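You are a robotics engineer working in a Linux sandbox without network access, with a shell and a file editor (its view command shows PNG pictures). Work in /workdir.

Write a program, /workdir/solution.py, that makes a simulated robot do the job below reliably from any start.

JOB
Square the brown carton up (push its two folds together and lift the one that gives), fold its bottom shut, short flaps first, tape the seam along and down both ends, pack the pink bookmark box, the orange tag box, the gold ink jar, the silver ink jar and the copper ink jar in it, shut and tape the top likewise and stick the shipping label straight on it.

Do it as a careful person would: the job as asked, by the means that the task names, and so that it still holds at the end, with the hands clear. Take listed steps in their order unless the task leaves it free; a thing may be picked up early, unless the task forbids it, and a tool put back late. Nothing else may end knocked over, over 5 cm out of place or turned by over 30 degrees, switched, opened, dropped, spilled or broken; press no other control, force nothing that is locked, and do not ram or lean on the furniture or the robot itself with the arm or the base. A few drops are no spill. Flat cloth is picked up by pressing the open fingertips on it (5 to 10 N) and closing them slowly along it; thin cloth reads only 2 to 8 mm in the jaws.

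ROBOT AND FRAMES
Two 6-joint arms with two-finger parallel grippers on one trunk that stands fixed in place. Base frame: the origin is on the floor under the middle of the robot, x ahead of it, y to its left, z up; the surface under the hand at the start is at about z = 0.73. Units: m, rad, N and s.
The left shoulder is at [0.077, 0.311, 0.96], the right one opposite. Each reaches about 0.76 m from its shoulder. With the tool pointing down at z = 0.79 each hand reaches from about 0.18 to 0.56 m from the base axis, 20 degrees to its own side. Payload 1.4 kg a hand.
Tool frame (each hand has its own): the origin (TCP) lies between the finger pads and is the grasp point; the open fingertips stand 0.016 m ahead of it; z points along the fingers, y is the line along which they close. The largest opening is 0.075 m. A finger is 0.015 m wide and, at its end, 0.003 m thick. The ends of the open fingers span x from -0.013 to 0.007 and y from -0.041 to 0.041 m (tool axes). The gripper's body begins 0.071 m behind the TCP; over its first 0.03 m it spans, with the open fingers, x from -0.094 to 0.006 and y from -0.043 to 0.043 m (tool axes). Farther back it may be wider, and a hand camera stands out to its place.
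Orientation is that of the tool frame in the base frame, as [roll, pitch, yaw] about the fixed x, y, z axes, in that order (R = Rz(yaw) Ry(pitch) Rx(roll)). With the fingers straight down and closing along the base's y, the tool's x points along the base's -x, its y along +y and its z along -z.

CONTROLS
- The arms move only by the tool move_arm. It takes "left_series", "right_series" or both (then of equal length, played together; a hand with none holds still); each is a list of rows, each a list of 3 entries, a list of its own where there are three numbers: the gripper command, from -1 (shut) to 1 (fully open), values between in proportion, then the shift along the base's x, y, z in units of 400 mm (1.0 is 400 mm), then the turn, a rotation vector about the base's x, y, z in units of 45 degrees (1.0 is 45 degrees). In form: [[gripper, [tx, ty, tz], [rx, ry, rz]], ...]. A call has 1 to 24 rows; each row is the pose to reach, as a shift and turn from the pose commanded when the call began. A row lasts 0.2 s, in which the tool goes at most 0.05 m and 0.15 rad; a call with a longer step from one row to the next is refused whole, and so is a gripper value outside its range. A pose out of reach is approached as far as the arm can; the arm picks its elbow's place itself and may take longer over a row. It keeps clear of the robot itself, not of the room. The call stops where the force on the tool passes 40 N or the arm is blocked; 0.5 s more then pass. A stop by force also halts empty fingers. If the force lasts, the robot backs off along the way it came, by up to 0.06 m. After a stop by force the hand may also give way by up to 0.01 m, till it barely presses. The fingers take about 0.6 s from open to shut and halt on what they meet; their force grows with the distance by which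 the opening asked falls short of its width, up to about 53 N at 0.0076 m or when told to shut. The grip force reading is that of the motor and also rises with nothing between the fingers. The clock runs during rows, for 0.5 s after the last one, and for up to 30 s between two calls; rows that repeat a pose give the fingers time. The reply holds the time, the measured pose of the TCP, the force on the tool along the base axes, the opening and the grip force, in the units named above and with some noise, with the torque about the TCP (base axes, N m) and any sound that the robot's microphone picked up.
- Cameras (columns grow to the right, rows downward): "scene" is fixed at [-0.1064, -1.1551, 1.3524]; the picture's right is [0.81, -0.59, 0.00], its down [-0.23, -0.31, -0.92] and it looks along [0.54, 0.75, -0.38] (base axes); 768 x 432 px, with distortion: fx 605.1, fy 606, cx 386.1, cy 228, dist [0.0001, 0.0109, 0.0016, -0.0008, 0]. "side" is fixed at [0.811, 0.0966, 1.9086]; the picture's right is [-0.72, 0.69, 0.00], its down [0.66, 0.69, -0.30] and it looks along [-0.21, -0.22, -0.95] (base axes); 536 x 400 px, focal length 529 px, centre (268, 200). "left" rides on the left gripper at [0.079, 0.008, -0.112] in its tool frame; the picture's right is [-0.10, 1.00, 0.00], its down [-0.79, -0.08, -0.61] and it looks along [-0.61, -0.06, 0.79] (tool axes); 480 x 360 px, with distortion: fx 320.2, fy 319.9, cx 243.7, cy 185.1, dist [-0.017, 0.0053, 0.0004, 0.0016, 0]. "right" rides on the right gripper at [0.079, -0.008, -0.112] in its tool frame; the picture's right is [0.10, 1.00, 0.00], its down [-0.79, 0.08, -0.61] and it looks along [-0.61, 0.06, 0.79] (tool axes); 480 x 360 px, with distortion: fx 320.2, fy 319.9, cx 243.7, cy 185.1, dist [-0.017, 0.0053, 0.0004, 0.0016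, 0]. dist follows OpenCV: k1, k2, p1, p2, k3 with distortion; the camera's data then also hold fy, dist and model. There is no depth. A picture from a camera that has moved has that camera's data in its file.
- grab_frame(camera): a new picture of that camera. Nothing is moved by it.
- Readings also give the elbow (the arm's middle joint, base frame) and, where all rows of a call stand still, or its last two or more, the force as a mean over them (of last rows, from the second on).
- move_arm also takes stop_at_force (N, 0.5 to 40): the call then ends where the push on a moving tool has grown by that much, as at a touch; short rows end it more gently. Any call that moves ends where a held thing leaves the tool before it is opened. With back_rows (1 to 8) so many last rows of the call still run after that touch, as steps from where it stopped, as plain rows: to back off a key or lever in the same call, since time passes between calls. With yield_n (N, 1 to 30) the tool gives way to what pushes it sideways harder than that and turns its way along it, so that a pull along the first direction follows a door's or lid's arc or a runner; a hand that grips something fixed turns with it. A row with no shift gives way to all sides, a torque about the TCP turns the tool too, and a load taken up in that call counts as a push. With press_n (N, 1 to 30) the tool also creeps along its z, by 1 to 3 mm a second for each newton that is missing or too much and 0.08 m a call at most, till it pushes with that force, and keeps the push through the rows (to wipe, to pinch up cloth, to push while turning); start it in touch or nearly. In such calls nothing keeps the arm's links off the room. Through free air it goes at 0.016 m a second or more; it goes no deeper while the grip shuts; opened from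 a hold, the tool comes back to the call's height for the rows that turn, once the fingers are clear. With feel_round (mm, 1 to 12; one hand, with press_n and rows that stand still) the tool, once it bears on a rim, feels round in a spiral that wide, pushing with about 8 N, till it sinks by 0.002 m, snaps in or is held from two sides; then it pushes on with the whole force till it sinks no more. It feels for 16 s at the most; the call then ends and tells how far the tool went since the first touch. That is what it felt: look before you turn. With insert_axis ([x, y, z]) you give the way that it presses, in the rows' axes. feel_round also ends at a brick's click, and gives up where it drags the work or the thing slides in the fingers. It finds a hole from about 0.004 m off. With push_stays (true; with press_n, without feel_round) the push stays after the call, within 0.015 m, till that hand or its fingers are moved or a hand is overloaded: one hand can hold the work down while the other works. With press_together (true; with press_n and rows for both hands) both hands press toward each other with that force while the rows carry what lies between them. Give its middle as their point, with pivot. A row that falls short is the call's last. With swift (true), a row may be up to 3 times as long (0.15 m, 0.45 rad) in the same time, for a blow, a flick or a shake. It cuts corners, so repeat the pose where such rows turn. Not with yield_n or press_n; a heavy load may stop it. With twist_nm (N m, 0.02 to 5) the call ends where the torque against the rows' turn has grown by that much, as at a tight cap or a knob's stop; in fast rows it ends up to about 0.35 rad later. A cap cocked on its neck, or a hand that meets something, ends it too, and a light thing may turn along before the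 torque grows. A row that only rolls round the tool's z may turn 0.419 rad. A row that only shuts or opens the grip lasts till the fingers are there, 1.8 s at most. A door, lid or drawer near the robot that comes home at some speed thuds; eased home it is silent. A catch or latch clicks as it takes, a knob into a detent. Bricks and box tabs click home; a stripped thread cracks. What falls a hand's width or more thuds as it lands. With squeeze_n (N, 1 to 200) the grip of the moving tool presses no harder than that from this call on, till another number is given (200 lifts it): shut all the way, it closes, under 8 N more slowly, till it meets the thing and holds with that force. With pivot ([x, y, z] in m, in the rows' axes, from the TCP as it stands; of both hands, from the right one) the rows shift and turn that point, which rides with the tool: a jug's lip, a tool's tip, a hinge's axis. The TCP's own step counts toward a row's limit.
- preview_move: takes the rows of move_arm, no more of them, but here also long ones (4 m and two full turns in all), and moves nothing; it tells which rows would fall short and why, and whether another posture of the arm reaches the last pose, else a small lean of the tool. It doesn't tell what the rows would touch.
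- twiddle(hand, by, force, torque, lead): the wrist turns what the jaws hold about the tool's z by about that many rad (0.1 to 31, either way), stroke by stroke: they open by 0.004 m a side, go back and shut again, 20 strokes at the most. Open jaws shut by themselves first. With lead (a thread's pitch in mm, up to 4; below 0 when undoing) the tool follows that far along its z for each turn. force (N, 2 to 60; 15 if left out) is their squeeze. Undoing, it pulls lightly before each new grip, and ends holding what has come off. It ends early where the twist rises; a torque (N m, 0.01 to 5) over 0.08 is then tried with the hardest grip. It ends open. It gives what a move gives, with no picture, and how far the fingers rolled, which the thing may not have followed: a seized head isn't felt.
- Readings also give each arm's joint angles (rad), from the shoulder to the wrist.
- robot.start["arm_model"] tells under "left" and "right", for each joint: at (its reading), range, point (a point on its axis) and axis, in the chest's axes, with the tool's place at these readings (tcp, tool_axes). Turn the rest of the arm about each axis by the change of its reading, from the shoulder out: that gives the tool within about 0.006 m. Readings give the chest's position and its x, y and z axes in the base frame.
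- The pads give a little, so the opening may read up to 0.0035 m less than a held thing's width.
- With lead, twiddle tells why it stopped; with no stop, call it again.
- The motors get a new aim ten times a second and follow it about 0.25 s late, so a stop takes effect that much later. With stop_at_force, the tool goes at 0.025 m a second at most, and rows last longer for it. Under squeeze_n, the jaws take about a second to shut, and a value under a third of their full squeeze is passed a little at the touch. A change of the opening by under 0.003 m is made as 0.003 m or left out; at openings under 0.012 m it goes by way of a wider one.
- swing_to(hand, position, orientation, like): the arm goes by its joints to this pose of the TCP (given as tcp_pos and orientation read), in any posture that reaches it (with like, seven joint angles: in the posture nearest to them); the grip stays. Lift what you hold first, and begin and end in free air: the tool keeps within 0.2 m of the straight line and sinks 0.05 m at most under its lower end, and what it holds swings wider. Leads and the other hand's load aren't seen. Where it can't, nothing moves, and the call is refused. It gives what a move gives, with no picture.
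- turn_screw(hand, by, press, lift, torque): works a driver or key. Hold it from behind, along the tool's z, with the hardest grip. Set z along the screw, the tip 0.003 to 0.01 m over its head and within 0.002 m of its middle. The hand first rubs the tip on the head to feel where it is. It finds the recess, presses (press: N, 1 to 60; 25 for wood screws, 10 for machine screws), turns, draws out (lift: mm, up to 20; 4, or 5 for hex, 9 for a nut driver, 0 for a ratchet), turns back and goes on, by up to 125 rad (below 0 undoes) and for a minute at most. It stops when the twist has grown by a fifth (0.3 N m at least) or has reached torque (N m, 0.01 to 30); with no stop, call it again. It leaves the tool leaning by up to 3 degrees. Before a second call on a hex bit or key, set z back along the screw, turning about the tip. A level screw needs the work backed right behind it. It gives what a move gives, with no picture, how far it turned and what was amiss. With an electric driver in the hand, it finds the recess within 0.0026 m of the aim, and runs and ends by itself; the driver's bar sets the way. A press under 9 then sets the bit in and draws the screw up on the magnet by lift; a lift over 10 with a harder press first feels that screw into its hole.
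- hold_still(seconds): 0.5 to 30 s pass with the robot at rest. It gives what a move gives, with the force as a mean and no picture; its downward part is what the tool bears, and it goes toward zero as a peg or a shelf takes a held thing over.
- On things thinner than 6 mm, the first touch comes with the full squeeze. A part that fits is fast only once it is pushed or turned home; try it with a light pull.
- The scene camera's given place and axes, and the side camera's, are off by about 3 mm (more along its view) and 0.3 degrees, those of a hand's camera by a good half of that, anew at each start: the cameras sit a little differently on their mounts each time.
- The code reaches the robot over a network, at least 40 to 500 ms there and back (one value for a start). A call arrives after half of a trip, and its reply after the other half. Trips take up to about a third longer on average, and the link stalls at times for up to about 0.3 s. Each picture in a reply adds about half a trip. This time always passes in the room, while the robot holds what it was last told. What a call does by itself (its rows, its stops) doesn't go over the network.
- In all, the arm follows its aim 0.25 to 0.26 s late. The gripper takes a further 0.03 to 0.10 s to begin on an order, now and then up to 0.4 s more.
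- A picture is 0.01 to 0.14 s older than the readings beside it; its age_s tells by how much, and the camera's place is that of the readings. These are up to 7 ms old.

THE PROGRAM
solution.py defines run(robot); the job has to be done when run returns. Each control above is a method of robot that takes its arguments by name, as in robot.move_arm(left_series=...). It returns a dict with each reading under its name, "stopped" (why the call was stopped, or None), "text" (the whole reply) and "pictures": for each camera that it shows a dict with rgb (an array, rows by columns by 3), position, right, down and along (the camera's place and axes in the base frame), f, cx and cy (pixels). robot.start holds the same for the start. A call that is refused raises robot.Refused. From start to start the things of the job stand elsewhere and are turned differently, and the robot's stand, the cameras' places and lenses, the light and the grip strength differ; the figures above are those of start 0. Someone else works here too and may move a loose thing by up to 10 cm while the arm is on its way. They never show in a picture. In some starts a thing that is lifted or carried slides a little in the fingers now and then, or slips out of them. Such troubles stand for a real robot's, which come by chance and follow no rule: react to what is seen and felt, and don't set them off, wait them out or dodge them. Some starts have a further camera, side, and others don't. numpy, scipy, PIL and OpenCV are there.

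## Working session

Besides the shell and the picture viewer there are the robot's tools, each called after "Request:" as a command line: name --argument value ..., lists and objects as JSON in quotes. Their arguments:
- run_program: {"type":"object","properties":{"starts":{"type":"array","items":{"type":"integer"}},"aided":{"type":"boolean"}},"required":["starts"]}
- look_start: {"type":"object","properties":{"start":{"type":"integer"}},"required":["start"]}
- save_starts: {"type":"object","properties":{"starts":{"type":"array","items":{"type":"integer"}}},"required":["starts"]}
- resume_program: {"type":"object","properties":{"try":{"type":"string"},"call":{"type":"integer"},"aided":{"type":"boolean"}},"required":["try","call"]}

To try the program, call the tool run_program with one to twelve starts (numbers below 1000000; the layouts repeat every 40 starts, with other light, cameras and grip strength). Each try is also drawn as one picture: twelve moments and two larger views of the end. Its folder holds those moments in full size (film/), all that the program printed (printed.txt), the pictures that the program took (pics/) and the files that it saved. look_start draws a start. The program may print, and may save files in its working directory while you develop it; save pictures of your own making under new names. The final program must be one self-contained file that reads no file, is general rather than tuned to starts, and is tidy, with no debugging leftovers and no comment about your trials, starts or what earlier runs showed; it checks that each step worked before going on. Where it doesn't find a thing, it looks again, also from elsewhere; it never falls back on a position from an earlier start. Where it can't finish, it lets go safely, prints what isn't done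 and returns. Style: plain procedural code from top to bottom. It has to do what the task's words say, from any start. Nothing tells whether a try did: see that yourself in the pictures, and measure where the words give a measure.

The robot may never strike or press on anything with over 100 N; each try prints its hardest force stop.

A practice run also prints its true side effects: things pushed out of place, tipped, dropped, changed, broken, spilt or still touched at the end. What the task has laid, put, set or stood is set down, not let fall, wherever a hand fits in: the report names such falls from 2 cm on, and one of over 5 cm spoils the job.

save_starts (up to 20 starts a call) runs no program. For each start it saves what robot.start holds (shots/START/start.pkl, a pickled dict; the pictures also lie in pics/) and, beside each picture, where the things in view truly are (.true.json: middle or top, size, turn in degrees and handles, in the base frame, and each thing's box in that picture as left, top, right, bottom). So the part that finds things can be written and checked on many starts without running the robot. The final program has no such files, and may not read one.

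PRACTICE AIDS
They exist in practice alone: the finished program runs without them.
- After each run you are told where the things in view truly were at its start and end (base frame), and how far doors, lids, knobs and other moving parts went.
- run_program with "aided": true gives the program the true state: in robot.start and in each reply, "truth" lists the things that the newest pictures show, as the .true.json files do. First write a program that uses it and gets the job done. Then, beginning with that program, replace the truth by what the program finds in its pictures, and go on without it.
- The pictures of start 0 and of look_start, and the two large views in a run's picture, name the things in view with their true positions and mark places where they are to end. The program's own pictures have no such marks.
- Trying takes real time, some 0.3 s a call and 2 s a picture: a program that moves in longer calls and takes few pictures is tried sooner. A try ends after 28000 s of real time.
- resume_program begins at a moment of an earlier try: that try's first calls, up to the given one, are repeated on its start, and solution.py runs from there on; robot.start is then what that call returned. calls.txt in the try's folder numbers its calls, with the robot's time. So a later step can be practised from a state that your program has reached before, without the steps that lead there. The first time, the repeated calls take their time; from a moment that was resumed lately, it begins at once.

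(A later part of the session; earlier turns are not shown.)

```bash
cd /workdir && cat src/dbg.py src/carton.py exp/common.py exp/full.py src/main.py src/label.py
```

```text
import pickle
REC = open('rec.pkl', 'wb')
LOG = open('log.txt', 'w')
np.set_printoptions(precision=4, suppress=True, linewidth=200, legacy='1.25')


def log(*a):
    print(*a, file=LOG, flush=True)


def slim(r):
    return {k: v for k, v in r.items() if k != 'pictures'}


def dump(*a):
    pickle.dump(a, REC)
    REC.flush()


def mine():
    return {k: v for k, v in S.items() if k not in ('robot', 'last', 'axes', 'n', 'cache', 'seen', 'fresh')}


def trace(r, plan):
    S['n'] = S.get('n', 0) + 1
    S['fresh'] = {}
    dump('move', S['n'], slim(r), mine(), list(plan))
    for h in plan:
        g, G = goal(h)
        log('  #%d %s' % (S['n'], h[0]), (tip(h) * 1000).round(0), 'e', ((tip(h) - g - G @ S['point'][h]) * 1000).round(0), 'F', np.round(r[h + '_wrist_force']), 'w%.1f/%.0f' % (1000 * r[h + '_gripper_width'], r[h + '_finger_force']), (r['stopped'] or '')[:70])
    for line in r['text'].split('\n'):
        if not line.startswith(('t:', 'stop', 'left_', 'right_', 'chest', 'left joints', 'right joints')) and line:
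            log('     !', line)


def truth():
    t = S['last'].get('truth') or []
    t = t['things'] if isinstance(t, dict) else t
    return {x['name']: x for x in t}


def wait(t):
    S['n'] = S.get('n', 0) + 1
    S['last'] = S['robot'].hold_still(seconds=t)


def mark(name):
    wait(0.5)
    dump('move', S['n'], slim(S['last']), mine(), [])
    log('MARK', name, S['n'])


def resume(robot, run, n):
    begin(robot)
    f = open('/workdir/runs/%s/rec.pkl' % run, 'rb')
    while True:
        try:
            r = pickle.load(f)
        except EOFError:
            break
        if r[0] == 'move' and r[1] <= n:
            S.update(r[3])
    S['n'] = n
    log('resumed', run, n, robot.start.get('t'))



def grab(name):
    S['n'] = S.get('n', 0) + 1
    r = S['robot'].grab_frame(camera=name)
    S['last'] = {**S['last'], **slim(r)}
    S.setdefault('seen', {}).update(truth()); S.setdefault('fresh', {}).update(truth())
    dump('snap', S['n'], name, r['pictures'][name], slim(S['last']), r.get('truth'), {h: np.copy(S['fault'][h]) for h in HANDS}, mine())
    return r['pictures'][name]


# ---------------------------------------------------------------- the carton's model

LONG, WIDE, TALL, CARD, FLAP = 0.22, 0.15, 0.101, 0.0035, 0.0763


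def carton(middle, axes, opened, flaps):
    """Axes: along the long walls, across them, bottom to top. Flaps: four at the bottom, four at the top, in degrees inward."""
    return {'middle': np.asarray(middle, float), 'axes': axes, 'opened': float(opened), 'flaps': np.asarray(flaps, float)}


def folds(c):
    """The middles of the four folds; wall k runs from fold k to the next, and walls 0 and 2 are the long ones."""
    u, v, _ = c['axes'].T
    half = WIDE / 2 * (np.sin(np.radians(c['opened'])) * v - np.cos(np.radians(c['opened'])) * u)
    return c['middle'] + np.array([-LONG / 2 * u - half, LONG / 2 * u - half, LONG / 2 * u + half, -LONG / 2 * u + half])


def hinge(c, k):
    """Middle of the hinge of flap k, with the directions along it, out of the wall and out of the carton's end."""
    a, b = folds(c)[[k % 4, (k + 1) % 4]]
    along, end = unit(b - a), c['axes'][:, 2] * (1 if k > 3 else -1)
    out = cross(along, c['axes'][:, 2])
    return (a + b) / 2 + out * CARD / 2 + end * (0.047 if k % 2 else 0.051), along, out, end


def flap_frame(c, k, angle=None):
    """The hinge of flap k, the direction from it to the flap's edge and the flap's outer normal."""
    at, _, out, end = hinge(c, k)
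    a = np.radians(c['flaps'][k] if angle is None else angle)
    return at, np.cos(a) * end - np.sin(a) * out, np.cos(a) * out + np.sin(a) * end


def plates(c):
    """The four walls and the eight flaps as boxes."""
    walls, flaps = [], []
    for k in range(8):
        at, along, out, end = hinge(c, k)
        _, reach, normal = flap_frame(c, k)
        half = (WIDE if k % 2 else LONG) / 2
        flaps.append(box(at + reach * FLAP / 2, np.stack([along, reach, normal], 1), [half - 0.003, FLAP / 2, CARD / 2]))
        if k < 4:
            walls.append(box(at - end * ((at - c['middle']) @ end), np.stack([along, end, out], 1), [half, TALL / 2, CARD / 2]))
    return walls + flaps


def moved(c, turn=np.eye(3), about=None, by=0):
    about = c['middle'] if about is None else about
    return dict(c, middle=about + turn @ (c['middle'] - about) + by, axes=turn @ c['axes'])


def reopened(c, opened):
    """The lying carton opened to another angle, the wall on the table staying where it is."""
    s = dict(c, opened=float(opened))
    return moved(s, by=folds(c)[0] - folds(s)[0])


def corners(boxes):
    signs = np.array([[x, y, z] for x in (-1, 1) for y in (-1, 1) for z in (-1, 1)])
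    return np.vstack([middle + (signs * half) @ axes.T for middle, axes, half in boxes])


def on_table(c):
    return moved(c, by=(TABLE - corners(plates(c))[:, 2].min()) * EZ)


def bench():
    """The carton's working place, on the table and clear of the tray, and the turn of its long walls that suits both arms there."""
    place = vec(max(np.clip(S['edge'] + 0.16, 0.43, 0.445), S['edge'] + 0.065), min(-0.2, corners(S['things']['tray'])[:, 1].min() - 0.155), 0)
    return place, bearing(place - shoulder('right')) - 59


def note_carton(c):
    S['carton'], S['things']['carton'] = c, plates(c)


SIDES = ('front', 'left', 'back', 'right')
NAMES = {'pink': 'pink bookmark box', 'orange': 'orange tag box', 'gold': 'gold ink jar', 'silver': 'silver ink jar', 'copper': 'copper ink jar'}

def yawed(deg):
    return rot(EZ, deg)

def truth_carton(t):
    """the carton in its own labelling, from the truth"""
    c = S.get('own') or carton([0, 0, 0], np.eye(3), 2, np.zeros(8))
    c = carton([0, 0, 0], np.eye(3), c['opened'], c['flaps'].copy())
    for n, s, o in (('back', -1, 180), ('left', 1, 0), ('right', 1, 0)):
        if 'brown carton %s wall' % n in t: c['opened'] = o + s * t['brown carton %s wall' % n]['now']
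    names = ['brown carton %s wall' % s for s in SIDES] + ['brown carton %s %s flap' % (s, e) for e in ('bottom', 'top') for s in SIDES]
    names[0] = 'brown carton'
    for k in range(8):
        if names[4 + k] in t: c['flaps'][k] = t[names[4 + k]]['now']
    P, Q = [], []
    for i, (n, b) in enumerate(zip(names, plates(c))):
        if n in t:
            P.append(b[0]); Q.append(t[n]['centre'])
            if i > 3: P.append(hinge(c, i - 4)[0]); Q.append(t[n]['pivot'])
    if len(P) < 4: return None
    P, Q = np.array(P), np.array(Q)
    R = Rotation.align_vectors(Q - Q.mean(0), P - P.mean(0))[0].as_matrix()
    c.update(axes=R, middle=Q.mean(0) - R @ P.mean(0))
    S['own'] = c
    return c

def true_x(name, t=None):
    t = S.get('seen', {}) if t is None else t
    if name == 'flat':
        c = truth_carton(t)
        return None if c is None else vec(*c['middle'][:2], bearing(c['axes'][:, 0]))
    full = {'gun': 'red tape gun', 'label': 'shipping label', **NAMES}.get(name)
    if full in t:
        x = t[full]; p = vec(*x['centre'])
        if name == 'gun': p = p + yawed(x['yaw']) @ vec(.039, .005, 0)
        return vec(p[0], p[1], x['yaw'] + (90 if name == 'label' else 0))

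def error(name, x):
    t = true_x(name)
    return '' if t is None else 'ERR %.0f %.0f %.0f' % (*(1000 * (x - t)[:2]), 0 if name in JARS else wrap(x[2] - t[2], 360 if name in ('gun', 'flat') else 180))

def judge(c, found, i, views):
    t = truth_carton(S.get('fresh', {}))
    text = ''
    if t is not None:
        flip = np.diag(c['axes'].T @ t['axes']).round()
        text = 'ERR %s rot %s open %.0f flaps %s' % ((1000 * (c['middle'] - t['middle'])).round(0), np.degrees(rotvec(c['axes'] @ t['axes'].T)).round(0), c['opened'] - t['opened'], t['flaps'].round(0))
    log('  see #%d' % S.get('n', 0), i, [v['name'][:2] for v in views], 'found %.2f' % found, (1000 * c['middle']).round(0), 'yaw %.0f open %.0f' % (bearing(c['axes'][:, 0]), c['opened']), c['flaps'].round(0), text)
    return c


TRIES = 6


def run(robot):
    begin(robot)
    work(STEPS)


# ---------------------------------------------------------------- the job

def let_go():
    """Puts back what the hands hold, frees them from the carton and parks them."""
    for hand in HANDS[::-1]:
        S['point'][hand] = TIP
        name, at = S['taken'].get(hand, (None, None))
        if name is None or width(hand) < 0.01:
            let_off(hand)
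            name = None
            grip(hand, min(width(hand) + 0.015, 0.075) if width(hand) > 0.001 else 0, squeeze_n=200)
        try:
            if 'carton' in S and np.linalg.norm((tip(hand) - S['carton']['middle'])[:2]) < 0.2:
                if not name:
                    withdraw(hand, 0.015 * EZ - 0.05 * goal(hand)[1][:, 2])
                withdraw(hand, max(corners(plates(S['carton']))[:, 2].max() + 0.03 - tip(hand)[2], 0.01) * EZ)
            else:
                withdraw(hand, 0.03 * EZ)
        except Trouble:
            push(**{hand: 0 * EZ})
        if name:
            travel(hand, shifted(at, 0.04 * EZ))
            go(hand, at, step=0.008)
            grip(hand, min(width(hand) + 0.02, 0.075))
            let_off(hand)
            note(name, S['at'][name])
            withdraw(hand, 0.05 * EZ)
    for hand in HANDS:
        park(hand)


def put_gun_back():
    shift_gun(S['home'])
    for hand in HANDS:
        park(hand)


STEPS = ([('finding the things', survey, ()), ('squaring the carton up', square_up, ()), ('standing it on its top', stand, (0,)),
          ('shutting and taping the bottom', seal, (0,)), ('turning the carton over', stand, (1,))]
         + [('packing the ' + TITLES[name], pack, (name,)) for name in SIZES]
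         + [('shutting and taping the top', seal, (1,)), ('taking the label', take_label, ()), ('laying the label on', lay_label, ()),
            ('pressing the label on', press_label, ()), ('putting the tape gun back', put_gun_back, ())])


def attempt(what, step, arguments):
    """Tries a step several times, letting go after each failure. Tells whether it was done."""
    for S['attempt'] in range(TRIES):
        try:
            log('STEP', what, S.get('n'), S['last'].get('t'))
            step(*arguments)
            mark(what)
            return True
        except (Trouble, S['robot'].Refused) as trouble:
            print('While %s: %s.' % (what, trouble))
            log('TROUBLE', S.get('n'), trouble)
        for _ in range(3):
            try:
                let_go()
                break
            except (Trouble, S['robot'].Refused) as trouble:
                print('While letting go: %s.' % trouble)
        if S['taken']:
            break
    return False


def work(steps):
    for i, step in enumerate(steps):
        if not attempt(*step):
            print('Not done: %s.' % '; '.join(what for what, _, _ in steps[i:]))
            return
    print('The carton is packed, taped and labelled.')


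# ---------------------------------------------------------------- the label

LABEL, BITE = vec(0.1, 0.076, 0), 0.015


def label_hold(place, axes, hold, tilt, by=(0, 0, 0)):
    """The tool's pose on the near end of a label that lies at a place."""
    return tip_at(place + axes @ (vec(BITE - LABEL[0] / 2, 0, 0) + by), axes @ rot(EY, tilt) @ hold)


def label_berth():
    middle, along = seam(S['carton'], 1)
    across = cross(EZ, along)
    return middle + 0.028 * across, np.stack([along, across, EZ], 1)


def label_in(view, place, axes):
    """The share of the label's rim that a view shows near a place, and its place and axes. It holds more blue than anything round it."""
    best = -1, None
    blue = cv2.morphologyEx(np.log(np.maximum(view['look'] @ vec(1, -1 / 9, -1 / 3), 1)), cv2.MORPH_CLOSE, np.ones((7, 7)))
    grid, rims = np.moveaxis(np.mgrid[-130:131, -130:131, 0:1][..., 0], 0, 2) * 0.001, np.zeros((2, 101, 77))
    rims[0, 0], rims[0, -1], rims[1, :, 0], rims[1, :, -1] = 1, -1, 1, -1
    for turn in np.arange(-30, 31):
        A = axes @ rot(EZ, turn)
        uv = pixels(view, place + grid @ A.T)[0]
        rises = np.tanh(np.array(np.gradient(sample(blue, uv))) / 0.03) * sample(view['free'], uv)
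        share = sum(cv2.filter2D(rise, -1, rim, borderType=cv2.BORDER_CONSTANT) for rise, rim in zip(rises, rims)) / np.abs(rims).sum()
        best = max(best, (share.max(), (place + A @ grid.reshape(-1, 3)[share.argmax()], A)), key=lambda fit: fit[0])
    return best


def take_label():
    """The left hand draws the label off its feeder, with a hold in which it can also lay it on the carton."""
    park('right')
    seek('label', [look_down(S['at']['label'], hand='left')])
    fed, berth = placed(S['at']['label'], TABLE + 0.075), label_berth()
    holds = [rot(EZ, yaw) @ frame(EX, side * EY) for yaw in range(-40, 41, 10) for side in (-1, 1)]
    ways = [(abs(hold[1, 2]), [label_hold(*fed, hold, 12, by) + (hold,) for by in ((-0.05, 0, 0), (-0.004, 0, 0), (-0.06, 0, 0.015), (-0.11, 0, 0.07))]
             + [label_hold(*berth, hold, tilt, (0, 0, up)) + (hold,) for tilt, up in ((12, 0.06), (25, 0.008))]) for hold in holds]
    way, cost = easiest('left', ways, obstacles('label') + S['things']['label'][:1], 0.01)
    hold = S['bite'] = way[0][2]
    log('label', 'cost %.1f' % cost, hold[:, 2], hold[:, 0])
    open_to('left', 0.03)
    travel('left', way[0][:2])
    settle('left')
    go('left', label_hold(*fed, hold, 12), step=0.01)
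    settle('left', tries=2)
    grip('left', 0, rows=4, squeeze_n=200)
    go('left', *[label_hold(*fed, hold, 12, by) for by in ((-0.02, 0, 0.004), (-0.06, 0, 0.015))], step=0.006)
    go('left', label_hold(*fed, hold, 12, (-0.11, 0, 0.07)), step=0.012)
    must(width('left') > 0.00005, 'the fingers missed the label')


def lay_label():
    """The left hand lays the label on the carton, and lets go of it once the right one holds it down."""
    must(width('left') > 0.00005, 'the label is not in the fingers')
    S['held']['left'] = np.array([[x, 0, z, 0.02] for x in (-0.02, 0.02) for z in (0.04, 0.085)])
    view_carton(hand='right')
    berth, hold = label_berth(), S['bite']
    travel('left', label_hold(*berth, hold, 12, (0, 0, 0.08)))
    settle('left')
    hanging = berth[0] + 0.06 * EZ, berth[1] @ rot(EY, 18)
    open_to('right', 0.075)
    aim_camera('right', hanging[0], -EZ, 0.3)
    share, (_, axes) = label_in(picture('right'), *hanging)
    askew = bearing(axes[:, 0] @ hanging[1])
    log('  hanging', 'share %.2f askew %.0f' % (share, askew))
    if share > 0.55:
        hold = rot(EZ, -askew) @ hold
    mark('over')
    for tilt, by in ((12, (0.004, 0, 0.045)), (12, (0.003, 0, 0.025)), (18, (0.001, 0, 0.012)), (25, (0, 0, 0.004))):
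        go('left', label_hold(*berth, hold, tilt, by), step=0.006)
    let_off('left')
    settle('left', tries=1)
    bear('right', [berth[0] + 0.02 * berth[1][:, 0]], 6, [S['want']['left']])
    open_to('left', 0.012)
    go('left', label_hold(*berth, hold, 25, (0, 0, 0.009)), rest=3)
    go('left', label_hold(*berth, hold, 25, (-0.05, 0, 0.01)), step=0.005)
    go('left', label_hold(*berth, hold, 25, (-0.07, 0, 0.04)))
    park('left')
    lift_off('right')


def find_label():
    """The place and axes of the label on the carton."""
    open_to('right', 0.075)
    for distance, toward in (0.3, -EZ), (0.36, heading(60) - 2 * EZ):
        aim_camera('right', label_berth()[0], toward, distance)
        share, found = label_in(picture('right'), *label_berth())
        log('  label', 'share %.2f' % share, error('label', vec(*found[0][:2], bearing(found[1][:, 0]))))
        if share > 0.5:
            return found
    raise Trouble('the label is not on the carton')


def press_label():
    """Presses the label on all over with the right fingertips, from its middle outward."""
    place, axes = find_label()
    spots = [place + axes @ (0.38 * LABEL * vec(a, b, 0)) for a, b in ((0, 0), (-1, 0), (-1, 1), (0, 1), (1, 1), (1, 0), (1, -1), (0, -1), (-1, -1))]
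    spots = [at for at in spots if gaps(at - 0.003 * EZ, plates(S['carton'])) < 0.003]
    S['grip']['right'] = -1
    cost = np.max([pose_costs('right', *touching(at + rise * EZ, tool_axes(), -EZ), obstacles('carton'), None, 0, plates(S['carton']))
                   for at in spots for rise in (0, 0.02)], 0) + 3 * (1 + tool_axes()[:, 2, 2]) ** 2
    R = tool_axes()[cost.argmin()]
    log('rub', 'cost %.1f' % cost.min())
    travel('right', touching(place + 0.03 * EZ, R, -EZ))
    for at in spots:
        above = touching(at + 0.018 * EZ, R, -EZ)
        go('right', above, shifted(above, -0.015 * EZ), touching(at, R, -EZ) + (-6 * EZ,), step=0.012, rest=2)
        go('right', above + (0 * EZ,), step=0.012, rest=0)
    lift_off('right')
    view_carton(hand='right')
    askew = wrap(bearing(find_label()[1][:, 0]) - bearing(S['carton']['axes'][:, 0]), 180)
    if abs(askew) > 10:
        print('Not done: the label is stuck on %.0f degrees askew.' % abs(askew))
```

```bash
cd /workdir && cat src/see.py src/things.py
```

```text
# ---------------------------------------------------------------- pictures

# A colour's direction from the table's hue (red over green, green over blue), its tolerance, and the strengths between which it sets in.
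HUES = {'tan': (52, 38, 0.25, 0.65), 'card': (60, 50, 0.1, 0.45), 'pink': (-38, 18, 0.05, 0.18), 'orange': (50, 16, 0.17, 0.35),
        'green': (165, 28, 0.08, 0.2), 'red': (-5, 22, 0.1, 0.3), 'tape': (60, 14, 0.2, 0.4)}
CUBE = np.array([[x, y, z] for x in (-1, 1) for y in (-1, 1) for z in (-1, 1)], float)
DRUM = np.array([heading(a) + z * EZ for a in range(0, 360, 15) for z in (-1, 1)])
PLINTH = np.array([[x, y, z] for x in (-0.08, 0.16) for y in np.linspace(-0.45, 0.45, 19) for z in (0.7, 0.862)])


def ramp(v, low, high):
    return np.clip((v - low) / (high - low), 0, 1)


def nudged(at, by):
    return at[0] + by[:3], from_rotvec(by[3:6]) @ at[1]


def picture(name, shot=None):
    """A camera's view: where it stood, its lens, brightness and hues without the lens's distortion, and what the robot hides."""
    shot = shot or grab(name)
    K = np.array([[shot['f'], 0, shot['cx'] - 0.5], [0, shot.get('fy', shot['f']), shot['cy'] - 0.5], [0, 0, 1]])
    rgba = cv2.undistort(np.dstack([shot['rgb'], np.ones(shot['rgb'].shape[:2])]).astype(np.float32), K, np.array(shot.get('dist', np.zeros(5)), float))
    sharp, soft = [cv2.GaussianBlur(rgba[..., :3], (0, 0), blur) + 10 for blur in (0.6, 1.0)]
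    view = dict(name=name, K=K, look=np.dstack([sharp.mean(2), 3 * (soft[..., 0] - soft[..., 1]), 2 * (soft[..., 1] - soft[..., 2])]),
                hues=np.log(soft[..., :2] / soft[..., 1:]), glare=ramp(soft[..., 0], 240, 258), free=(rgba[..., 3] > 0.99).astype(np.uint8), arms=np.zeros((0, 4)), likeness={})
    view['pose'] = vec(*shot['position']), Rotation.from_matrix(np.array([shot[k] for k in ('right', 'down', 'along')]).T).as_matrix()
    if name in HANDS:
        p, R = read_pose(name)
        view.update(q=read_joints(name), mount=(R.T @ (view['pose'][0] - p), R.T @ view['pose'][1]))
        view['pose'] = within(pose(name), view['mount'])
        fingers = hand_shape(name, width(name))[:64, :3]
        for side in (0, 1):
            ends = np.vstack([fingers[side::2], fingers[side::2] * vec(1, 0, 1) + (side - 0.5) * width(name) * EY])
            cv2.fillConvexPoly(view['free'], cv2.convexHull(pixels(dict(view, pose=view['mount']), ends)[0].astype(np.int32)), 0)
        view['free'][int(K[1, 2] + 0.32 * K[1, 1]):] = 0
    else:
        view['pose'] = nudged(view['pose'], S['nudge'].get(name, np.zeros(6)))
        uv, depth = pixels(view, PLINTH)
        cv2.fillConvexPoly(view['free'], cv2.convexHull(uv[depth > 0.1].astype(np.int32)), 0)
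    view['free'] = cv2.erode(view['free'], np.ones((11, 11), np.uint8), borderValue=0)
    for hand in HANDS:
        middles, radii, _ = arm_balls(hand, read_joints(hand), hand_shape(hand, width(hand)))
        upper = np.vstack([np.linspace(middles[-1], shoulder(hand), 5)[1:], shoulder(hand) - 0.06 * EZ])
        balls = np.vstack([np.c_[middles, np.maximum(radii, 0.012) + 0.004], np.c_[upper, np.full(5, 0.05)]])
        view['arms'] = np.vstack([view['arms'], balls[-15 - len(S['held'][hand]):-15] if hand == name else balls])
    return view


def pixels(view, points):
    """Where points lie in a picture, and their depth."""
    h = (points - view['pose'][0]) @ (view['pose'][1] @ view['K'].T)
    return h[..., :2] / np.maximum(h[..., 2:], 0.001), h[..., 2]


def sample(image, uv):
    return cv2.remap(image, uv.reshape(-1, uv.shape[-2], 2).astype(np.float32), None, cv2.INTER_LINEAR).reshape(uv.shape[:-1] + image.shape[2:])


def colour_cast(view):
    """The table's hue in a view's camera, and how much warmer the carton is."""
    return np.median(S['cast'].get(view['name'], [(-0.04, 0.07, 0.22)]), 0)


def likeness(view, colour):
    """How much each pixel has a colour, from 0 to 1; of warm and white only differences count. Card is browner in the shade."""
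    if colour not in view['likeness']:
        *cast, tan = colour_cast(view)
        (a, b), light = np.moveaxis(view['hues'] - cast, 2, 0), view['look'][..., 0]
        if colour == 'warm':
            like = np.minimum(a + b, 0.5) / 0.12
        elif colour == 'white':
            like = np.log(light) / 0.4 - np.maximum(np.hypot(a, b) - 0.15, 0) / 0.1
        elif colour == 'grey':
            like = ramp(0.5 * a + b, 0.08, -0.08) * ramp(np.abs(a - 0.4 * b), 0.16, 0.09)
        else:
            direction, tolerance, weak, strong = HUES[colour]
            full = np.interp(light, (50, 130), (0.47, tan)) if colour == 'tan' else tan
            strength = (a + b) / full if colour in ('tan', 'card') else np.hypot(a, b)
            like = ramp(strength, weak, strong) * ramp(np.abs(wrap(np.degrees(np.arctan2(b, a)) - direction)), 1.8 * tolerance, tolerance) * ramp(light, 18, 30)
        view['likeness'][colour] = like.astype(np.float32)
    return view['likeness'][colour]


def crossings(origin, points, boxes):
    """For rays from an origin through points, the share of the way at which each enters each box, or infinity."""
    middle, axes, half = [np.array(part) for part in zip(*boxes)]
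    start, way = np.einsum('bi,bij->bj', origin - middle, axes), np.einsum('ni,bij->nbj', points - origin, axes) + 1e-12
    near, far = ((-np.sign(way) * half - start) / way).max(-1), ((np.sign(way) * half - start) / way).min(-1)
    return np.where((near < far) & (near > 0), near, np.inf)


def in_sight(view, points, boxes):
    origin, (uv, depth) = view['pose'][0], pixels(view, points)
    rays, balls = points - origin, view['arms'][:, :3] - origin
    length = np.linalg.norm(rays, axis=1)
    along = np.clip(rays @ balls.T / length[:, None], 0, length[:, None])
    hidden = ((balls ** 2).sum(1) - 2 * along * (rays @ balls.T) / length[:, None] + along ** 2 < view['arms'][:, 3] ** 2).any(1)
    if len(boxes):
        hidden |= crossings(origin, points, boxes).min(1) < 1
    return (depth > 0.03) & (sample(view['free'], uv[None])[0] > 0) & ~hidden


def balance(view, parts):
    """Notes the hue that the table has round the flat carton in this camera, and how much warmer the carton is."""
    line = contour(view, parts, [], 0.005)
    if len(line['points']) > 30:
        table, card = [np.median(sample(view['hues'], pixels(view, line['points'][None] + side * line['out'])[0])[0], 0) for side in (0.025, -0.015)]
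        S['cast'].setdefault(view['name'], []).append(np.r_[table, np.clip((card - table).sum(), 0.12, 0.3)])


# ---------------------------------------------------------------- fitting shapes to pictures

def vertices(parts):
    """A part is a box, its colour, and CUBE or DRUM for its form."""
    return [middle + (form * half) @ axes.T for (middle, axes, half), _, form in parts]


def contour(view, parts, others, spacing):
    """Points on the outlines of parts, each between two vertices, with the direction out of the outline.
    Where others is a list of boxes, only the points that the view shows."""
    origin, rows, first, every = view['pose'][0], [np.zeros((0, 4))], 0, vertices(parts)
    for i, ends in enumerate(every):
        uv, depth = pixels(view, ends)
        if depth.min() > 0.02:
            a = cv2.convexHull(uv.astype(np.float32), returnPoints=False)[:, 0]
            b = np.roll(a, -1)
            lengths = np.linalg.norm(ends[b] - ends[a], axis=1)
            gone = np.arange(spacing / 2, lengths.sum(), spacing)
            j = np.searchsorted(lengths.cumsum(), gone)
            rows.append(np.c_[first + a[j], first + b[j], 1 - (lengths.cumsum()[j] - gone) / lengths[j], np.full(len(j), i)])
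        first += len(ends)
    rows, every = np.vstack(rows), np.vstack(every)
    (a, b, part), share = rows[:, [0, 1, 3]].T.astype(int), rows[:, 2:3]
    points = every[a] + (every[b] - every[a]) * share
    out = np.cross(every[b] - every[a], points - origin)
    out /= np.linalg.norm(out, axis=1, keepdims=True) + 1e-12
    line = dict(a=a, b=b, share=share, points=points, out=out, colour=np.array([p[1] for p in parts])[part])
    if not len(points):
        return dict(line, backed=np.zeros(0, bool))
    hits = crossings(origin, points + 0.003 * out, [p[0] for p in parts])
    hits[np.arange(len(part)), part] = np.inf
    hits[(np.array([p[1] for p in parts]) != line['colour'][:, None]) & (hits > 0.98)] = np.inf
    behind = (hits.min(1) - 1) * np.linalg.norm(points - origin, axis=1)
    keep = (behind > 0.012) & (others is None or in_sight(view, points, others))
    return {key: value[keep] for key, value in dict(line, backed=np.isfinite(behind)).items()}


def colours(view, line, uv):
    """How much pixels have the colour of the outline's point that they belong to; the points run along the first axis."""
    found = np.zeros(uv.shape[:-1], np.float32)
    for colour in set(line['colour']):
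        found[line['colour'] == colour] = sample(likeness(view, colour), uv[line['colour'] == colour])
    return found


def edges(view, line, reach):
    """The likeliest edge within a reach of each point of an outline: how far out it lies, how sure it is, and a pixel's size there."""
    pixel = pixels(view, line['points'])[1] / view['K'][0, 0]
    count = int(max(reach / np.median(pixel), 1.5) * 2)
    offsets = np.arange(-count - 6, count + 7) / 2
    uv = pixels(view, line['points'][:, None] + (pixel[:, None] * offsets)[..., None] * line['out'][:, None])[0]
    look, own, free = sample(view['look'], uv), np.clip(colours(view, line, uv), 0, 1), sample(view['free'], uv)
    drop, lit = look[:, 4:-8] - look[:, 8:-4], np.isin(line['colour'], ('card', 'white'))[:, None]
    change = np.where(lit, np.maximum(drop @ vec(1, 0.4, 0.6), 0), np.linalg.norm(drop, axis=-1))
    maybe = np.maximum(own, sample(view['glare'], uv))
    inner, outer = np.maximum(maybe[:, :-12], maybe[:, 2:-10]), np.minimum(own[:, 12:], own[:, 10:-2])
    inner = np.maximum(inner, 0.8 * ramp(look[:, :-12, 0] / (look[:, 12:, 0] + 1), 1.1, 1.3) * np.isin(line['colour'], ('card', 'tan'))[:, None])
    sure = change / (change + 0.1 * np.maximum(look[:, :-12, 0], look[:, 12:, 0]) + 3) * (0.15 + 0.85 * inner) * (1 - np.where(line['backed'][:, None], 0.4, 0.75 * outer * ~lit)) * free[:, 6:-6]
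    sure[:, 1:-1] *= (change[:, 1:-1] >= change[:, 2:]) & (change[:, 1:-1] >= change[:, :-2])
    j = 1 + (sure * np.exp(-0.5 * (offsets[6:-6] * 2 / count) ** 2))[:, 1:-1].argmax(1)
    i = np.arange(len(j))
    before, peak, after = change[i, j - 1], change[i, j], change[i, j + 1]
    fine = np.clip((after - before) / (4 * peak - 2 * before - 2 * after + 1e-9), -0.5, 0.5)
    return (offsets[j + 6] + fine / 2) * pixel, sure[i, j], pixel


def cover(view, parts, move, margin):
    """How well an outline parts its colour from the rest, for each of many ways in which move shifts its points."""
    line = contour(view, parts, None, 1.5 * margin)
    line = {key: value[~line['backed']] for key, value in line.items()}
    if not len(line['points']):
        return 0
    inner, outer = [pixels(view, move(line['points'] + side * margin * line['out']).swapaxes(0, 1))[0] for side in (-1, 1)]
    return ((np.clip(colours(view, line, inner) - colours(view, line, outer), -0.5, 1) - 0.2) * sample(view['free'], inner) * sample(view['free'], outer)).sum(0)


def search(make, views, others, middle, extent, step, yaws, count=1):
    """Of the free places within an extent of a middle and these turns, those few at which make(x, y, yaw) covers its colours best."""
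    shifts = np.array([[x, y, 0] for x in np.arange(-extent[0], extent[0], step) for y in np.arange(-extent[1], extent[1], step)])
    scores, peaks = np.zeros((len(yaws), len(shifts))), []
    for view in views:
        for i, yaw in enumerate(yaws):
            scores[i] += cover(view, make(vec(*middle[:2], yaw)), lambda points: points + shifts[:, None], step)
    scores[:, gaps(make(vec(*middle[:2], 0))[0][0][0] + shifts, others) < 0.01] = -np.inf
    for _ in range(count):
        i, j = np.unravel_index(scores.argmax(), scores.shape)
        peaks.append(vec(*(middle[:2] + shifts[j, :2]), yaws[i]))
        scores[np.ix_(np.abs(wrap(np.asarray(yaws) - yaws[i])) < 25, np.linalg.norm(shifts - shifts[j], axis=1) < 3 * step)] = -np.inf
    return peaks


def refine(make, x, spread, views, others, slops, reaches, spacing=0.007, blur=0.001):
    """Fits the numbers x of the shape make(x) to the edges in views, each of which may be off by its slop in place and turn.
    Edges may seem to lie out by blur pixels. Gives x, the share of the outline that was found,
    and for all numbers (x, then six a view, then its blur) their changes and what is known of them."""
    n, prior = len(x), np.concatenate([spread] + [np.repeat(slop, 3) for slop in slops] + [np.full(len(views), blur)])
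    change = np.zeros(len(prior))
    for reach in reaches:
        parts = make(x + change[:n])
        slopes = np.stack([np.vstack(vertices(make(x + change[:n] + 0.01 * d))) - np.vstack(vertices(parts)) for d in np.diag(spread)] or [np.vstack(vertices(parts))], -1)[..., :n] / 0.01
        rows, found = [np.zeros((0, len(prior) + 3))], []
        for i, view in enumerate(views):
            view = dict(view, pose=nudged(view['pose'], change[n + 6 * i:n + 6 * i + 6]))
            line = contour(view, parts, others, spacing)
            if len(line['points']) > 3:
                miss, sure, pixel = edges(view, line, reach)
                J = np.zeros((len(miss), len(prior)))
                J[:, :n] = np.einsum('ni,nij->nj', line['out'], slopes[line['a']] + (slopes[line['b']] - slopes[line['a']]) * line['share'][..., None])
                J[:, n + 6 * i:n + 6 * i + 6] = -np.c_[line['out'], np.cross(line['points'] - view['pose'][0], line['out'])] * np.repeat(slops[i], 3)
                J[:, i - len(views)], miss = blur * pixel, miss - change[i - len(views)] * pixel
                rows.append(np.c_[J, miss, sure ** 2, np.hypot(pixel, 0.0007)])
                found += list(((sure > 0.25) & (np.abs(miss) < 2 * pixel + 0.001))[~line['backed']])
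        rows, step = np.vstack(rows), np.zeros(len(prior))
        J, (miss, sure, size) = rows[:, :-3], rows[:, -3:].T
        for tolerance in (1, 0.5, 0.3, 0.25):
            weight = sure / size ** 2 / (1 + ((miss - J @ step) / np.maximum(tolerance * reach, size)) ** 2) ** 2
            information = J.T * weight @ J + np.eye(len(prior))
            step = np.linalg.solve(information, J.T @ (weight * miss) - change / prior)
        change += step * prior
    return x + change[:n], np.sum(found) / (len(found) + 8), change, information / np.outer(prior, prior)


def lids(view):
    """The places where a view shows a circle like a jar's lid, each with the share of it that shows and with the metal that it seems to be."""
    if 'lids' not in view:
        grid = np.stack(np.broadcast_arrays(*np.ix_(np.arange(0.16, 0.84, 0.0015), np.arange(-0.8, 0.45, 0.0015)), TABLE + 0.0425), -1)
        uv, view['lids'] = pixels(view, grid)[0], []
< truncated lines 241-246 >
...p(-((np.abs(at) - 0.0187) / 0.0015) ** 2)
        ring = ring / ring.sum() * np.exp(2j * np.angle(at))
        share = cv2.filter2D(slope.real, -1, ring.real) + cv2.filter2D(slope.imag, -1, ring.imag)
        for i, j in np.argwhere((share > 0.4) & (share == cv2.dilate(share, np.ones((21, 21))))):
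            a, b = hues[i, j]
            view['lids'].append((grid[i, j], share[i, j], 'silver' if a + b < 0.12 else 'gold' if b > 1.7 * a else 'copper'))
    return view['lids']


def ranged(view, at):
    """The place of a lid that is seen from close by and at a slant, where its size tells its distance better than its height does."""
    sight = at - view['pose'][0]
    if np.linalg.norm(sight) > 0.22:
        return at
    rays, radii = np.array([heading(a) for a in range(0, 360, 6)]), np.arange(0.0155, 0.0222, 0.0001)
    slope = np.linalg.norm(np.gradient(sample(view['look'], pixels(view, at + radii[:, None, None] * rays)[0]), axis=0), axis=-1)
    rim, weight = radii[cv2.GaussianBlur(slope, (1, 9), 0).argmax(0)], 1 - 0.8 * (rays @ heading(bearing(sight))) ** 2
    x, y, radius = least_squares(lambda x: weight * (rays[:, :2] @ x[:2] + x[2] - rim), vec(0, 0, 0.0183), loss='cauchy', f_scale=0.0003).x
    return at + vec(x, y, 0) + sight * np.clip(0.0183 / radius - 1, -0.1, 0.1) * (1 - unit(sight)[2] ** 2)


# ---------------------------------------------------------------- how the things look

TITLES = {'flat': 'flat carton', 'tray': 'tray', 'gun': 'tape gun', 'label': 'shipping label', 'pink': 'pink bookmark box', 'orange': 'orange tag box',
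          'gold': 'gold ink jar', 'silver': 'silver ink jar', 'copper': 'copper ink jar'}
# For each thing the step and the turns with which it is sought, and the share of its outline that must be found.
SEARCH = {'flat': (0.012, np.arange(0, 180, 8), 0.55), 'tray': (0.012, np.arange(0, 180, 8), 0.3), 'gun': (0.01, np.arange(0, 360, 8), 0.4),
          'label': (0.01, np.arange(-60, 61, 10), 0.45), 'pink': (0.008, np.arange(0, 180, 8), 0.45), 'orange': (0.008, np.arange(0, 180, 10), 0.45)}


def part(at, middle, half, colour, form=CUBE):
    return box(at[0] + at[1] @ middle, at[1], half), colour, form


def placed(x, z):
    return vec(x[0], x[1], z), rot(EZ, x[2])


def flat_carton(x):
    u = heading(x[2])
    return carton(vec(x[0], x[1], TABLE + 0.0061), np.stack([u, EZ, cross(u, EZ)], 1), 2, np.zeros(8))


def carton_parts(c):
    return [(plate, 'tan', CUBE) for plate in plates(c)]


def flat_parts(x, colour='card'):
    """The upper face of the flat carton."""
    every, thin = plates(flat_carton(x)), 0.0015
    return [(box(every[k][0] + thin * EZ - trim * every[k][1][:, 1], every[k][1], every[k][2] - vec(0, trim, thin)), colour, CUBE)
            for k, trim in ((1, 0), (2, 0), (5, 0.0004), (6, 0.0009), (9, 0.0004), (10, 0.0009))]


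def thing_parts(name, x):
    """The parts by which a loose thing is known, at a place and turn x."""
    at = placed(x, TABLE)
    if name == 'flat':
        return flat_parts(x)
    if name == 'gun':
        return [part(at, vec(-0.0023, 0.006, 0.03), (0.0536, 0.0536, 0.024), 'tape', DRUM), part(at, vec(-0.0023, 0.006, 0.054), (0.0355, 0.0355, 0.001), 'red', DRUM),
                part(at, vec(-0.1257, -0.0225, 0.0295), (0.0635, 0.01, 0.015), 'red')]
    if name == 'label':
        return [part(at, vec(0, 0, 0.0745), (0.051, 0.0387, 0.0002), 'white'), part(at, vec(0.036, 0, 0.037), (0.0535, 0.0586, 0.0366), 'grey')]
    if name == 'tray':
        return [part(at, vec(0, 0, 0.005), (0.125, 0.1, 0.005), 'green')]
    return [part(at, vec(0, 0, 0.003 + SIZES[name][2] / 2), SIZES[name] / 2, name)]


def known(*but):
    """The boxes of the things that may hide others."""
    return [b for name, boxes in S['things'].items() if name not in but + ('tray', 'beyond') for b in boxes]


def slops(views):
    return [(0.0015, 0.005) if view['name'] in HANDS else (0.002, 0.003) for view in views]


def doubt(information, yaw, lever):
    """How far a fitted thing may be off, from what is known of its place and, at this index, its turn."""
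    spread = np.sqrt(np.diag(np.linalg.inv(information)))
    return max(spread[0], spread[1], lever * np.radians(spread[yaw]))


def worth(view, points):
    """How well a view shows these points: its pixels to a metre there, less where it is aslant or they are hidden."""
    sight = points.mean(0) - view['pose'][0]
    return in_sight(view, points, []).mean() * view['K'][0, 0] * sight[2] ** 2 / np.linalg.norm(sight) ** 3


def close_up(view, points):
    return view['name'] in HANDS and worth(view, points) > 250 and view['pose'][1][2, 2] < -0.15


def find_jar(name, views, middle, extent):
    """The likeliest lid within an extent of a middle, and how sure that is.
    In a glare all metals look alike, so the metal counts for less where no other jar is in question or more views are of no help."""
    others, best = known(name), (vec(*middle[:2], 0), 0)
    lenient = all(jar in S['things'] for jar in JARS if jar != name) or extent[0] < 0.05 or len(views) > 9
    for view in views:
        for at, share, metal in lids(view):
            if np.all(np.abs(at[:2] - middle[:2]) < extent) and gaps(at - 0.03 * EZ, others) > 0.012 and in_sight(view, at[None], others)[0]:
                sureness = share / 0.66 * (1 if metal == name else 0.82 if lenient else 0.6)
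                best = max(best, (vec(*ranged(view, at)[:2], 0), sureness if close_up(view, at[None]) else sureness / 1.6), key=lambda fit: fit[1])
    log('  jar', name, best[0], 'sure %.2f' % best[1], error(name, best[0]))
    return best


def fit_thing(name, x, views):
    """Fits a thing near x in the two views that show that place best. Gives its place and turn, and how sure that is: from 1 on it can be grasped by it."""
    if name in JARS:
        return find_jar(name, views, x, (0.02, 0.02))
    points = corners([p[0] for p in thing_parts(name, x)])
    points = (points + points.mean(0)) / 2
    views = sorted(views, key=lambda view: worth(view, points))[::-1][:2]
    views = [view for view in views if worth(view, points) >= 0.5 * worth(views[0], points)]
    step, _, need = SEARCH[name]
    x, found, _, information = refine(lambda x: thing_parts(name, x), x, vec(0.02, 0.02, 10), views, known(name), slops(views), (1.2 * step, 0.006, 0.004, 0.003))
    off = doubt(information, 2, 0.18 if name == 'gun' else 0.1)
    log('  fit', name, x, 'found %.2f doubt %.1f' % (found, 1000 * off), [(v['name'], int(worth(v, points))) for v in views], error(name, x))
    return x, found / need if off < 0.004 and close_up(views[0], points) else min(found / need, 0.99) * min(1, 0.004 / off)


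def locate(name, views, middle, extent):
    if name in JARS:
        return find_jar(name, views, middle, extent)
    step, yaws, _ = SEARCH[name]
    peaks = search(lambda x: thing_parts(name, x)[:None if name == 'gun' else 1], views, [] if name == 'tray' else known(name), middle, extent, step, yaws, 3)
    fits = [fit_thing(name, x, views) for x in peaks]
    return max(zip(fits, (1.25, 1.05, 1)), key=lambda f: f[0][1] * f[1])[0]


def note(name, x, rise=0.0):
    """Keeps a thing's place and turn, and the room that it takes."""
    S['at'][name] = x
    if name == 'gun':
        p, G = lying_gun(x)
        S['things'][name] = [box(p, G, [0.05, 0.05, 0.027]), box(p + G @ vec(0.085, -0.04, 0), G, [0.032, 0.024, 0.027]),
                             box(p + G @ vec(-0.125, -0.025, 0), G, [0.065, 0.011, 0.015])]
    elif name == 'label':
        S['things'][name] = [part(placed(x, TABLE), middle, half, None)[0] for middle, half in
                             ((vec(0.033, 0, 0.0375), (0.059, 0.06, 0.0375)), (vec(-0.04, 0, 0.0745), (0.015, 0.042, 0.004)))]
    elif name == 'tray':
        S['things'][name] = [thing_parts(name, x)[0][0]]
    else:
        foot = TABLE + rise + (0.004 if gaps(vec(x[0], x[1], TABLE), S['things']['tray']) <= 0 else 0)
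        S['things'][name] = [box(*placed(x, foot + SIZES[name][2] / 2), SIZES[name] / 2)]


def look_down(target, lean=0.0, hand=None):
    """A view from above a place, by the camera of the nearer hand."""
    hand = hand or ('left' if target[1] > -0.08 else 'right')
    if np.linalg.norm((tip(OTHER[hand]) - target)[:2]) < 0.25:
        park(OTHER[hand])
    S['grip'][hand] = -1
    aim_camera(hand, vec(target[0], target[1], TABLE + 0.02), lean * EY - EZ, 0.34)
    return picture(hand)


def seek(name, views):
    """Finds a loose thing on the table, first near where it last was. Till the views show it well, more are taken:
    from above its likeliest place, and all over the table."""
    S['things'].pop(name, None)
    last = S['at'].get(name)
    spots = sorted([vec(x, y, 0) for x in (0.38, 0.58) for y in (-0.55, -0.2, 0.15)], key=lambda p: 0 if last is None else np.linalg.norm((p - last)[:2]))
    for k in range(0 if last is None else -3, 11):
        x, sureness = locate(name, views, last, (0.13, 0.13)) if k < 0 else locate(name, views, vec(0.5, -0.18), (0.32, 0.62))
        if sureness >= 1:
            return note(name, x)
        x = last if k == -3 else x
        target = spots[k // 2] if k > 0 and k % 2 else corners([p[0] for p in thing_parts(name, x)]).mean(0)
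        views.append(look_down(target, 0.25 * (0, 1, -1)[(k if k < 0 else k // 2) % 3]))
    raise Trouble('the %s is not to be found' % TITLES[name])


def recheck(name, hand):
    """Looks at a thing again from the hand that hovers over it. Gives the rigid motion by which it is off, or None if that is more than a little."""
    old, views, at, opening = S['at'][name], [picture(hand)], goal(hand), S['grip'][hand]
    x, sureness = fit_thing(name, old, views)
    if sureness < 1.2:
        x, sureness = max((x, sureness), locate(name, views, old, (0.12, 0.12)), key=lambda f: f[1])
    if sureness >= 1:
        note(name, x)
    else:
        seek(name, views + [picture(camera) for camera in S['fixed']])
        park(OTHER[hand])
    x = S['at'][name]
    turn = rot(EZ, 0 if name in JARS else wrap(x[2] - old[2], 180 if name in SIZES else 360))
    if np.linalg.norm((x - old)[:2]) > 0.015 or turn[0, 0] < 0.99:
        return None
    if sureness < 1:
        S['grip'][hand] = opening
        travel(hand, at)
        settle(hand)
    return vec(x[0], x[1], 0) - turn @ vec(old[0], old[1], 0), turn


def level(c):
    """The carton resting on the table, with the axis that is most nearly upright quite so."""
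    up = c['axes'][:, np.abs(c['axes'][2]).argmax()]
    return on_table(moved(c, from_rotvec(cross(up, EZ) * np.sign(up[2]))))


def altered(c, x):
    """The carton shifted, turned, sheared and with its flaps bent by the numbers x."""
    return dict(moved(c, from_rotvec(np.radians(x[3:6])), by=x[:3]), opened=c['opened'] + x[6], flaps=c['flaps'] + x[7:])


def flap_angle(c, k, views):
    """The angle at which the views show the edges of flap k best."""
    angles, others = np.arange(-20, 125, 4), known('carton')
    scores = -((angles - c['flaps'][k]) / 30) ** 2
    for i, angle in enumerate(angles):
        for view in views:
            line = contour(view, carton_parts(bent(c, [k], angle)), others, 0.007)
            if len(line['points']) > 3:
                miss, sure, pixel = edges(view, line, 0.003)
                scores[i] += (np.minimum(sure, 0.5) * np.exp(-0.5 * (miss / (pixel + 0.001)) ** 2) - 0.2).sum()
    return angles[scores.argmax()]


def fit_carton(c, views, wide=False):
    """The carton as the views show it near where it is thought to be, and the share of its outline that they show there."""
    c = level(c)
    if wide:
        x = search(lambda x: carton_parts(moved(c, rot(EZ, x[2]))), views, [], c['middle'], (0.13, 0.13), 0.012, np.arange(-42, 43, 7))[0]
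        c = moved(c, rot(EZ, x[2]), by=vec(*(x[:2] - c['middle'][:2]), 0))
    spread = np.r_[0.015, 0.015, 0.001, 0.3, 0.3, 5, 0.3 if c['flaps'].max() > 80 else 4, np.where(c['flaps'] > 80, 0.01, 3)]
    slop = [(0.0015, 0.005) if view['name'] in HANDS else (0.0008, 0.0008) for view in views]
    x, found, _, information = refine(lambda x: carton_parts(altered(c, x)), np.zeros(15), spread, views, known('carton'), slop, (0.018, 0.012, 0.007, 0.004, 0.003), blur=1)
    return level(altered(c, x)), found * min(1, 0.005 / doubt(information, 5, 0.09))


def carton_in_sight(hand):
    """The share of the carton's corners that a free hand's camera has before it."""
    place, axes = within(pose(hand), camera_mount(hand))
    x, y, z = ((corners(plates(S['carton'])) - place) @ axes).T
    return 0 if S['push'][hand].any() or len(S['held'][hand]) else np.mean((z > 0.06) & (np.abs(x) < 0.7 * z) & (y > -0.52 * z) & (y < 0.3 * z))


def guesses(c, effort):
    """What may have become of the carton, if it is not as it was thought to be."""
    sheared = [reopened(c, angle) for angle in range(15, 125, 18)] if c['axes'][2, 1] > 0.9 and c['flaps'].max() < 25 else []
    return [c] + S['maybe'] + sheared + [moved(c, rot(EZ, turn)) for turn in (-85, 85) if effort]


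def see_carton(loose=(), free=None):
    """Looks where the carton is, and at what angles its loose flaps stand. Gives how far it is from where it was thought to be.
    Where the views leave a doubt it looks again with every camera, and then from elsewhere with a free hand."""
    before, hand = S['carton'], max(HANDS, key=carton_in_sight)
    names = ['scene'] + [hand] * int(carton_in_sight(hand) > 0.25)
    views = [picture(name) for name in names]
    for effort in range(4 if free else 2):
        c, found = fit_flat(views) if before['opened'] < 5 else fit_carton(before, views)
        if found < 0.72:
            fits = [(c, found + 0.03)] + [fit_carton(guess, views, True) for guess in guesses(before, effort) if guess['opened'] >= 5]
            if before['opened'] >= 5 and before['axes'][2, 1] > 0.9:
                fits.append(fit_flat(views))
            c, found = max(fits, key=lambda fit: fit[1] + 0.1 * (fit[0]['opened'] < 5))
        for k in loose:
            c = bent(c, [k], flap_angle(c, k, views))
        if len(loose):
            c, found = fit_carton(c, views)
        c = judge(c, found, effort, views)
        if found > 0.62 - 0.04 * effort:
            note_carton(c)
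            S['maybe'] = []
            return np.linalg.norm(folds(c) - folds(before), axis=1).max()
        if effort == 0:
            views += [picture(name) for name in S['fixed'] if name not in names]
        elif free:
            aim_camera(free, c['middle'], unit(c['middle'] - shoulder(free)) * (effort - 1) - EZ, 0.42)
            views.append(picture(free))
    raise Trouble('the carton is not as it should be')


def view_carton(loose=(), hand='left'):
    """Looks at the carton with the scene camera and that of a hand."""
    S['grip'][hand] = -1
    aim_camera(hand, S['carton']['middle'], heading(-75) - 0.75 * EZ if hand == 'left' else heading(50) - 2 * EZ, 0.44 if hand == 'left' else 0.36)
    see_carton(loose, 'right')
    park(hand)
```

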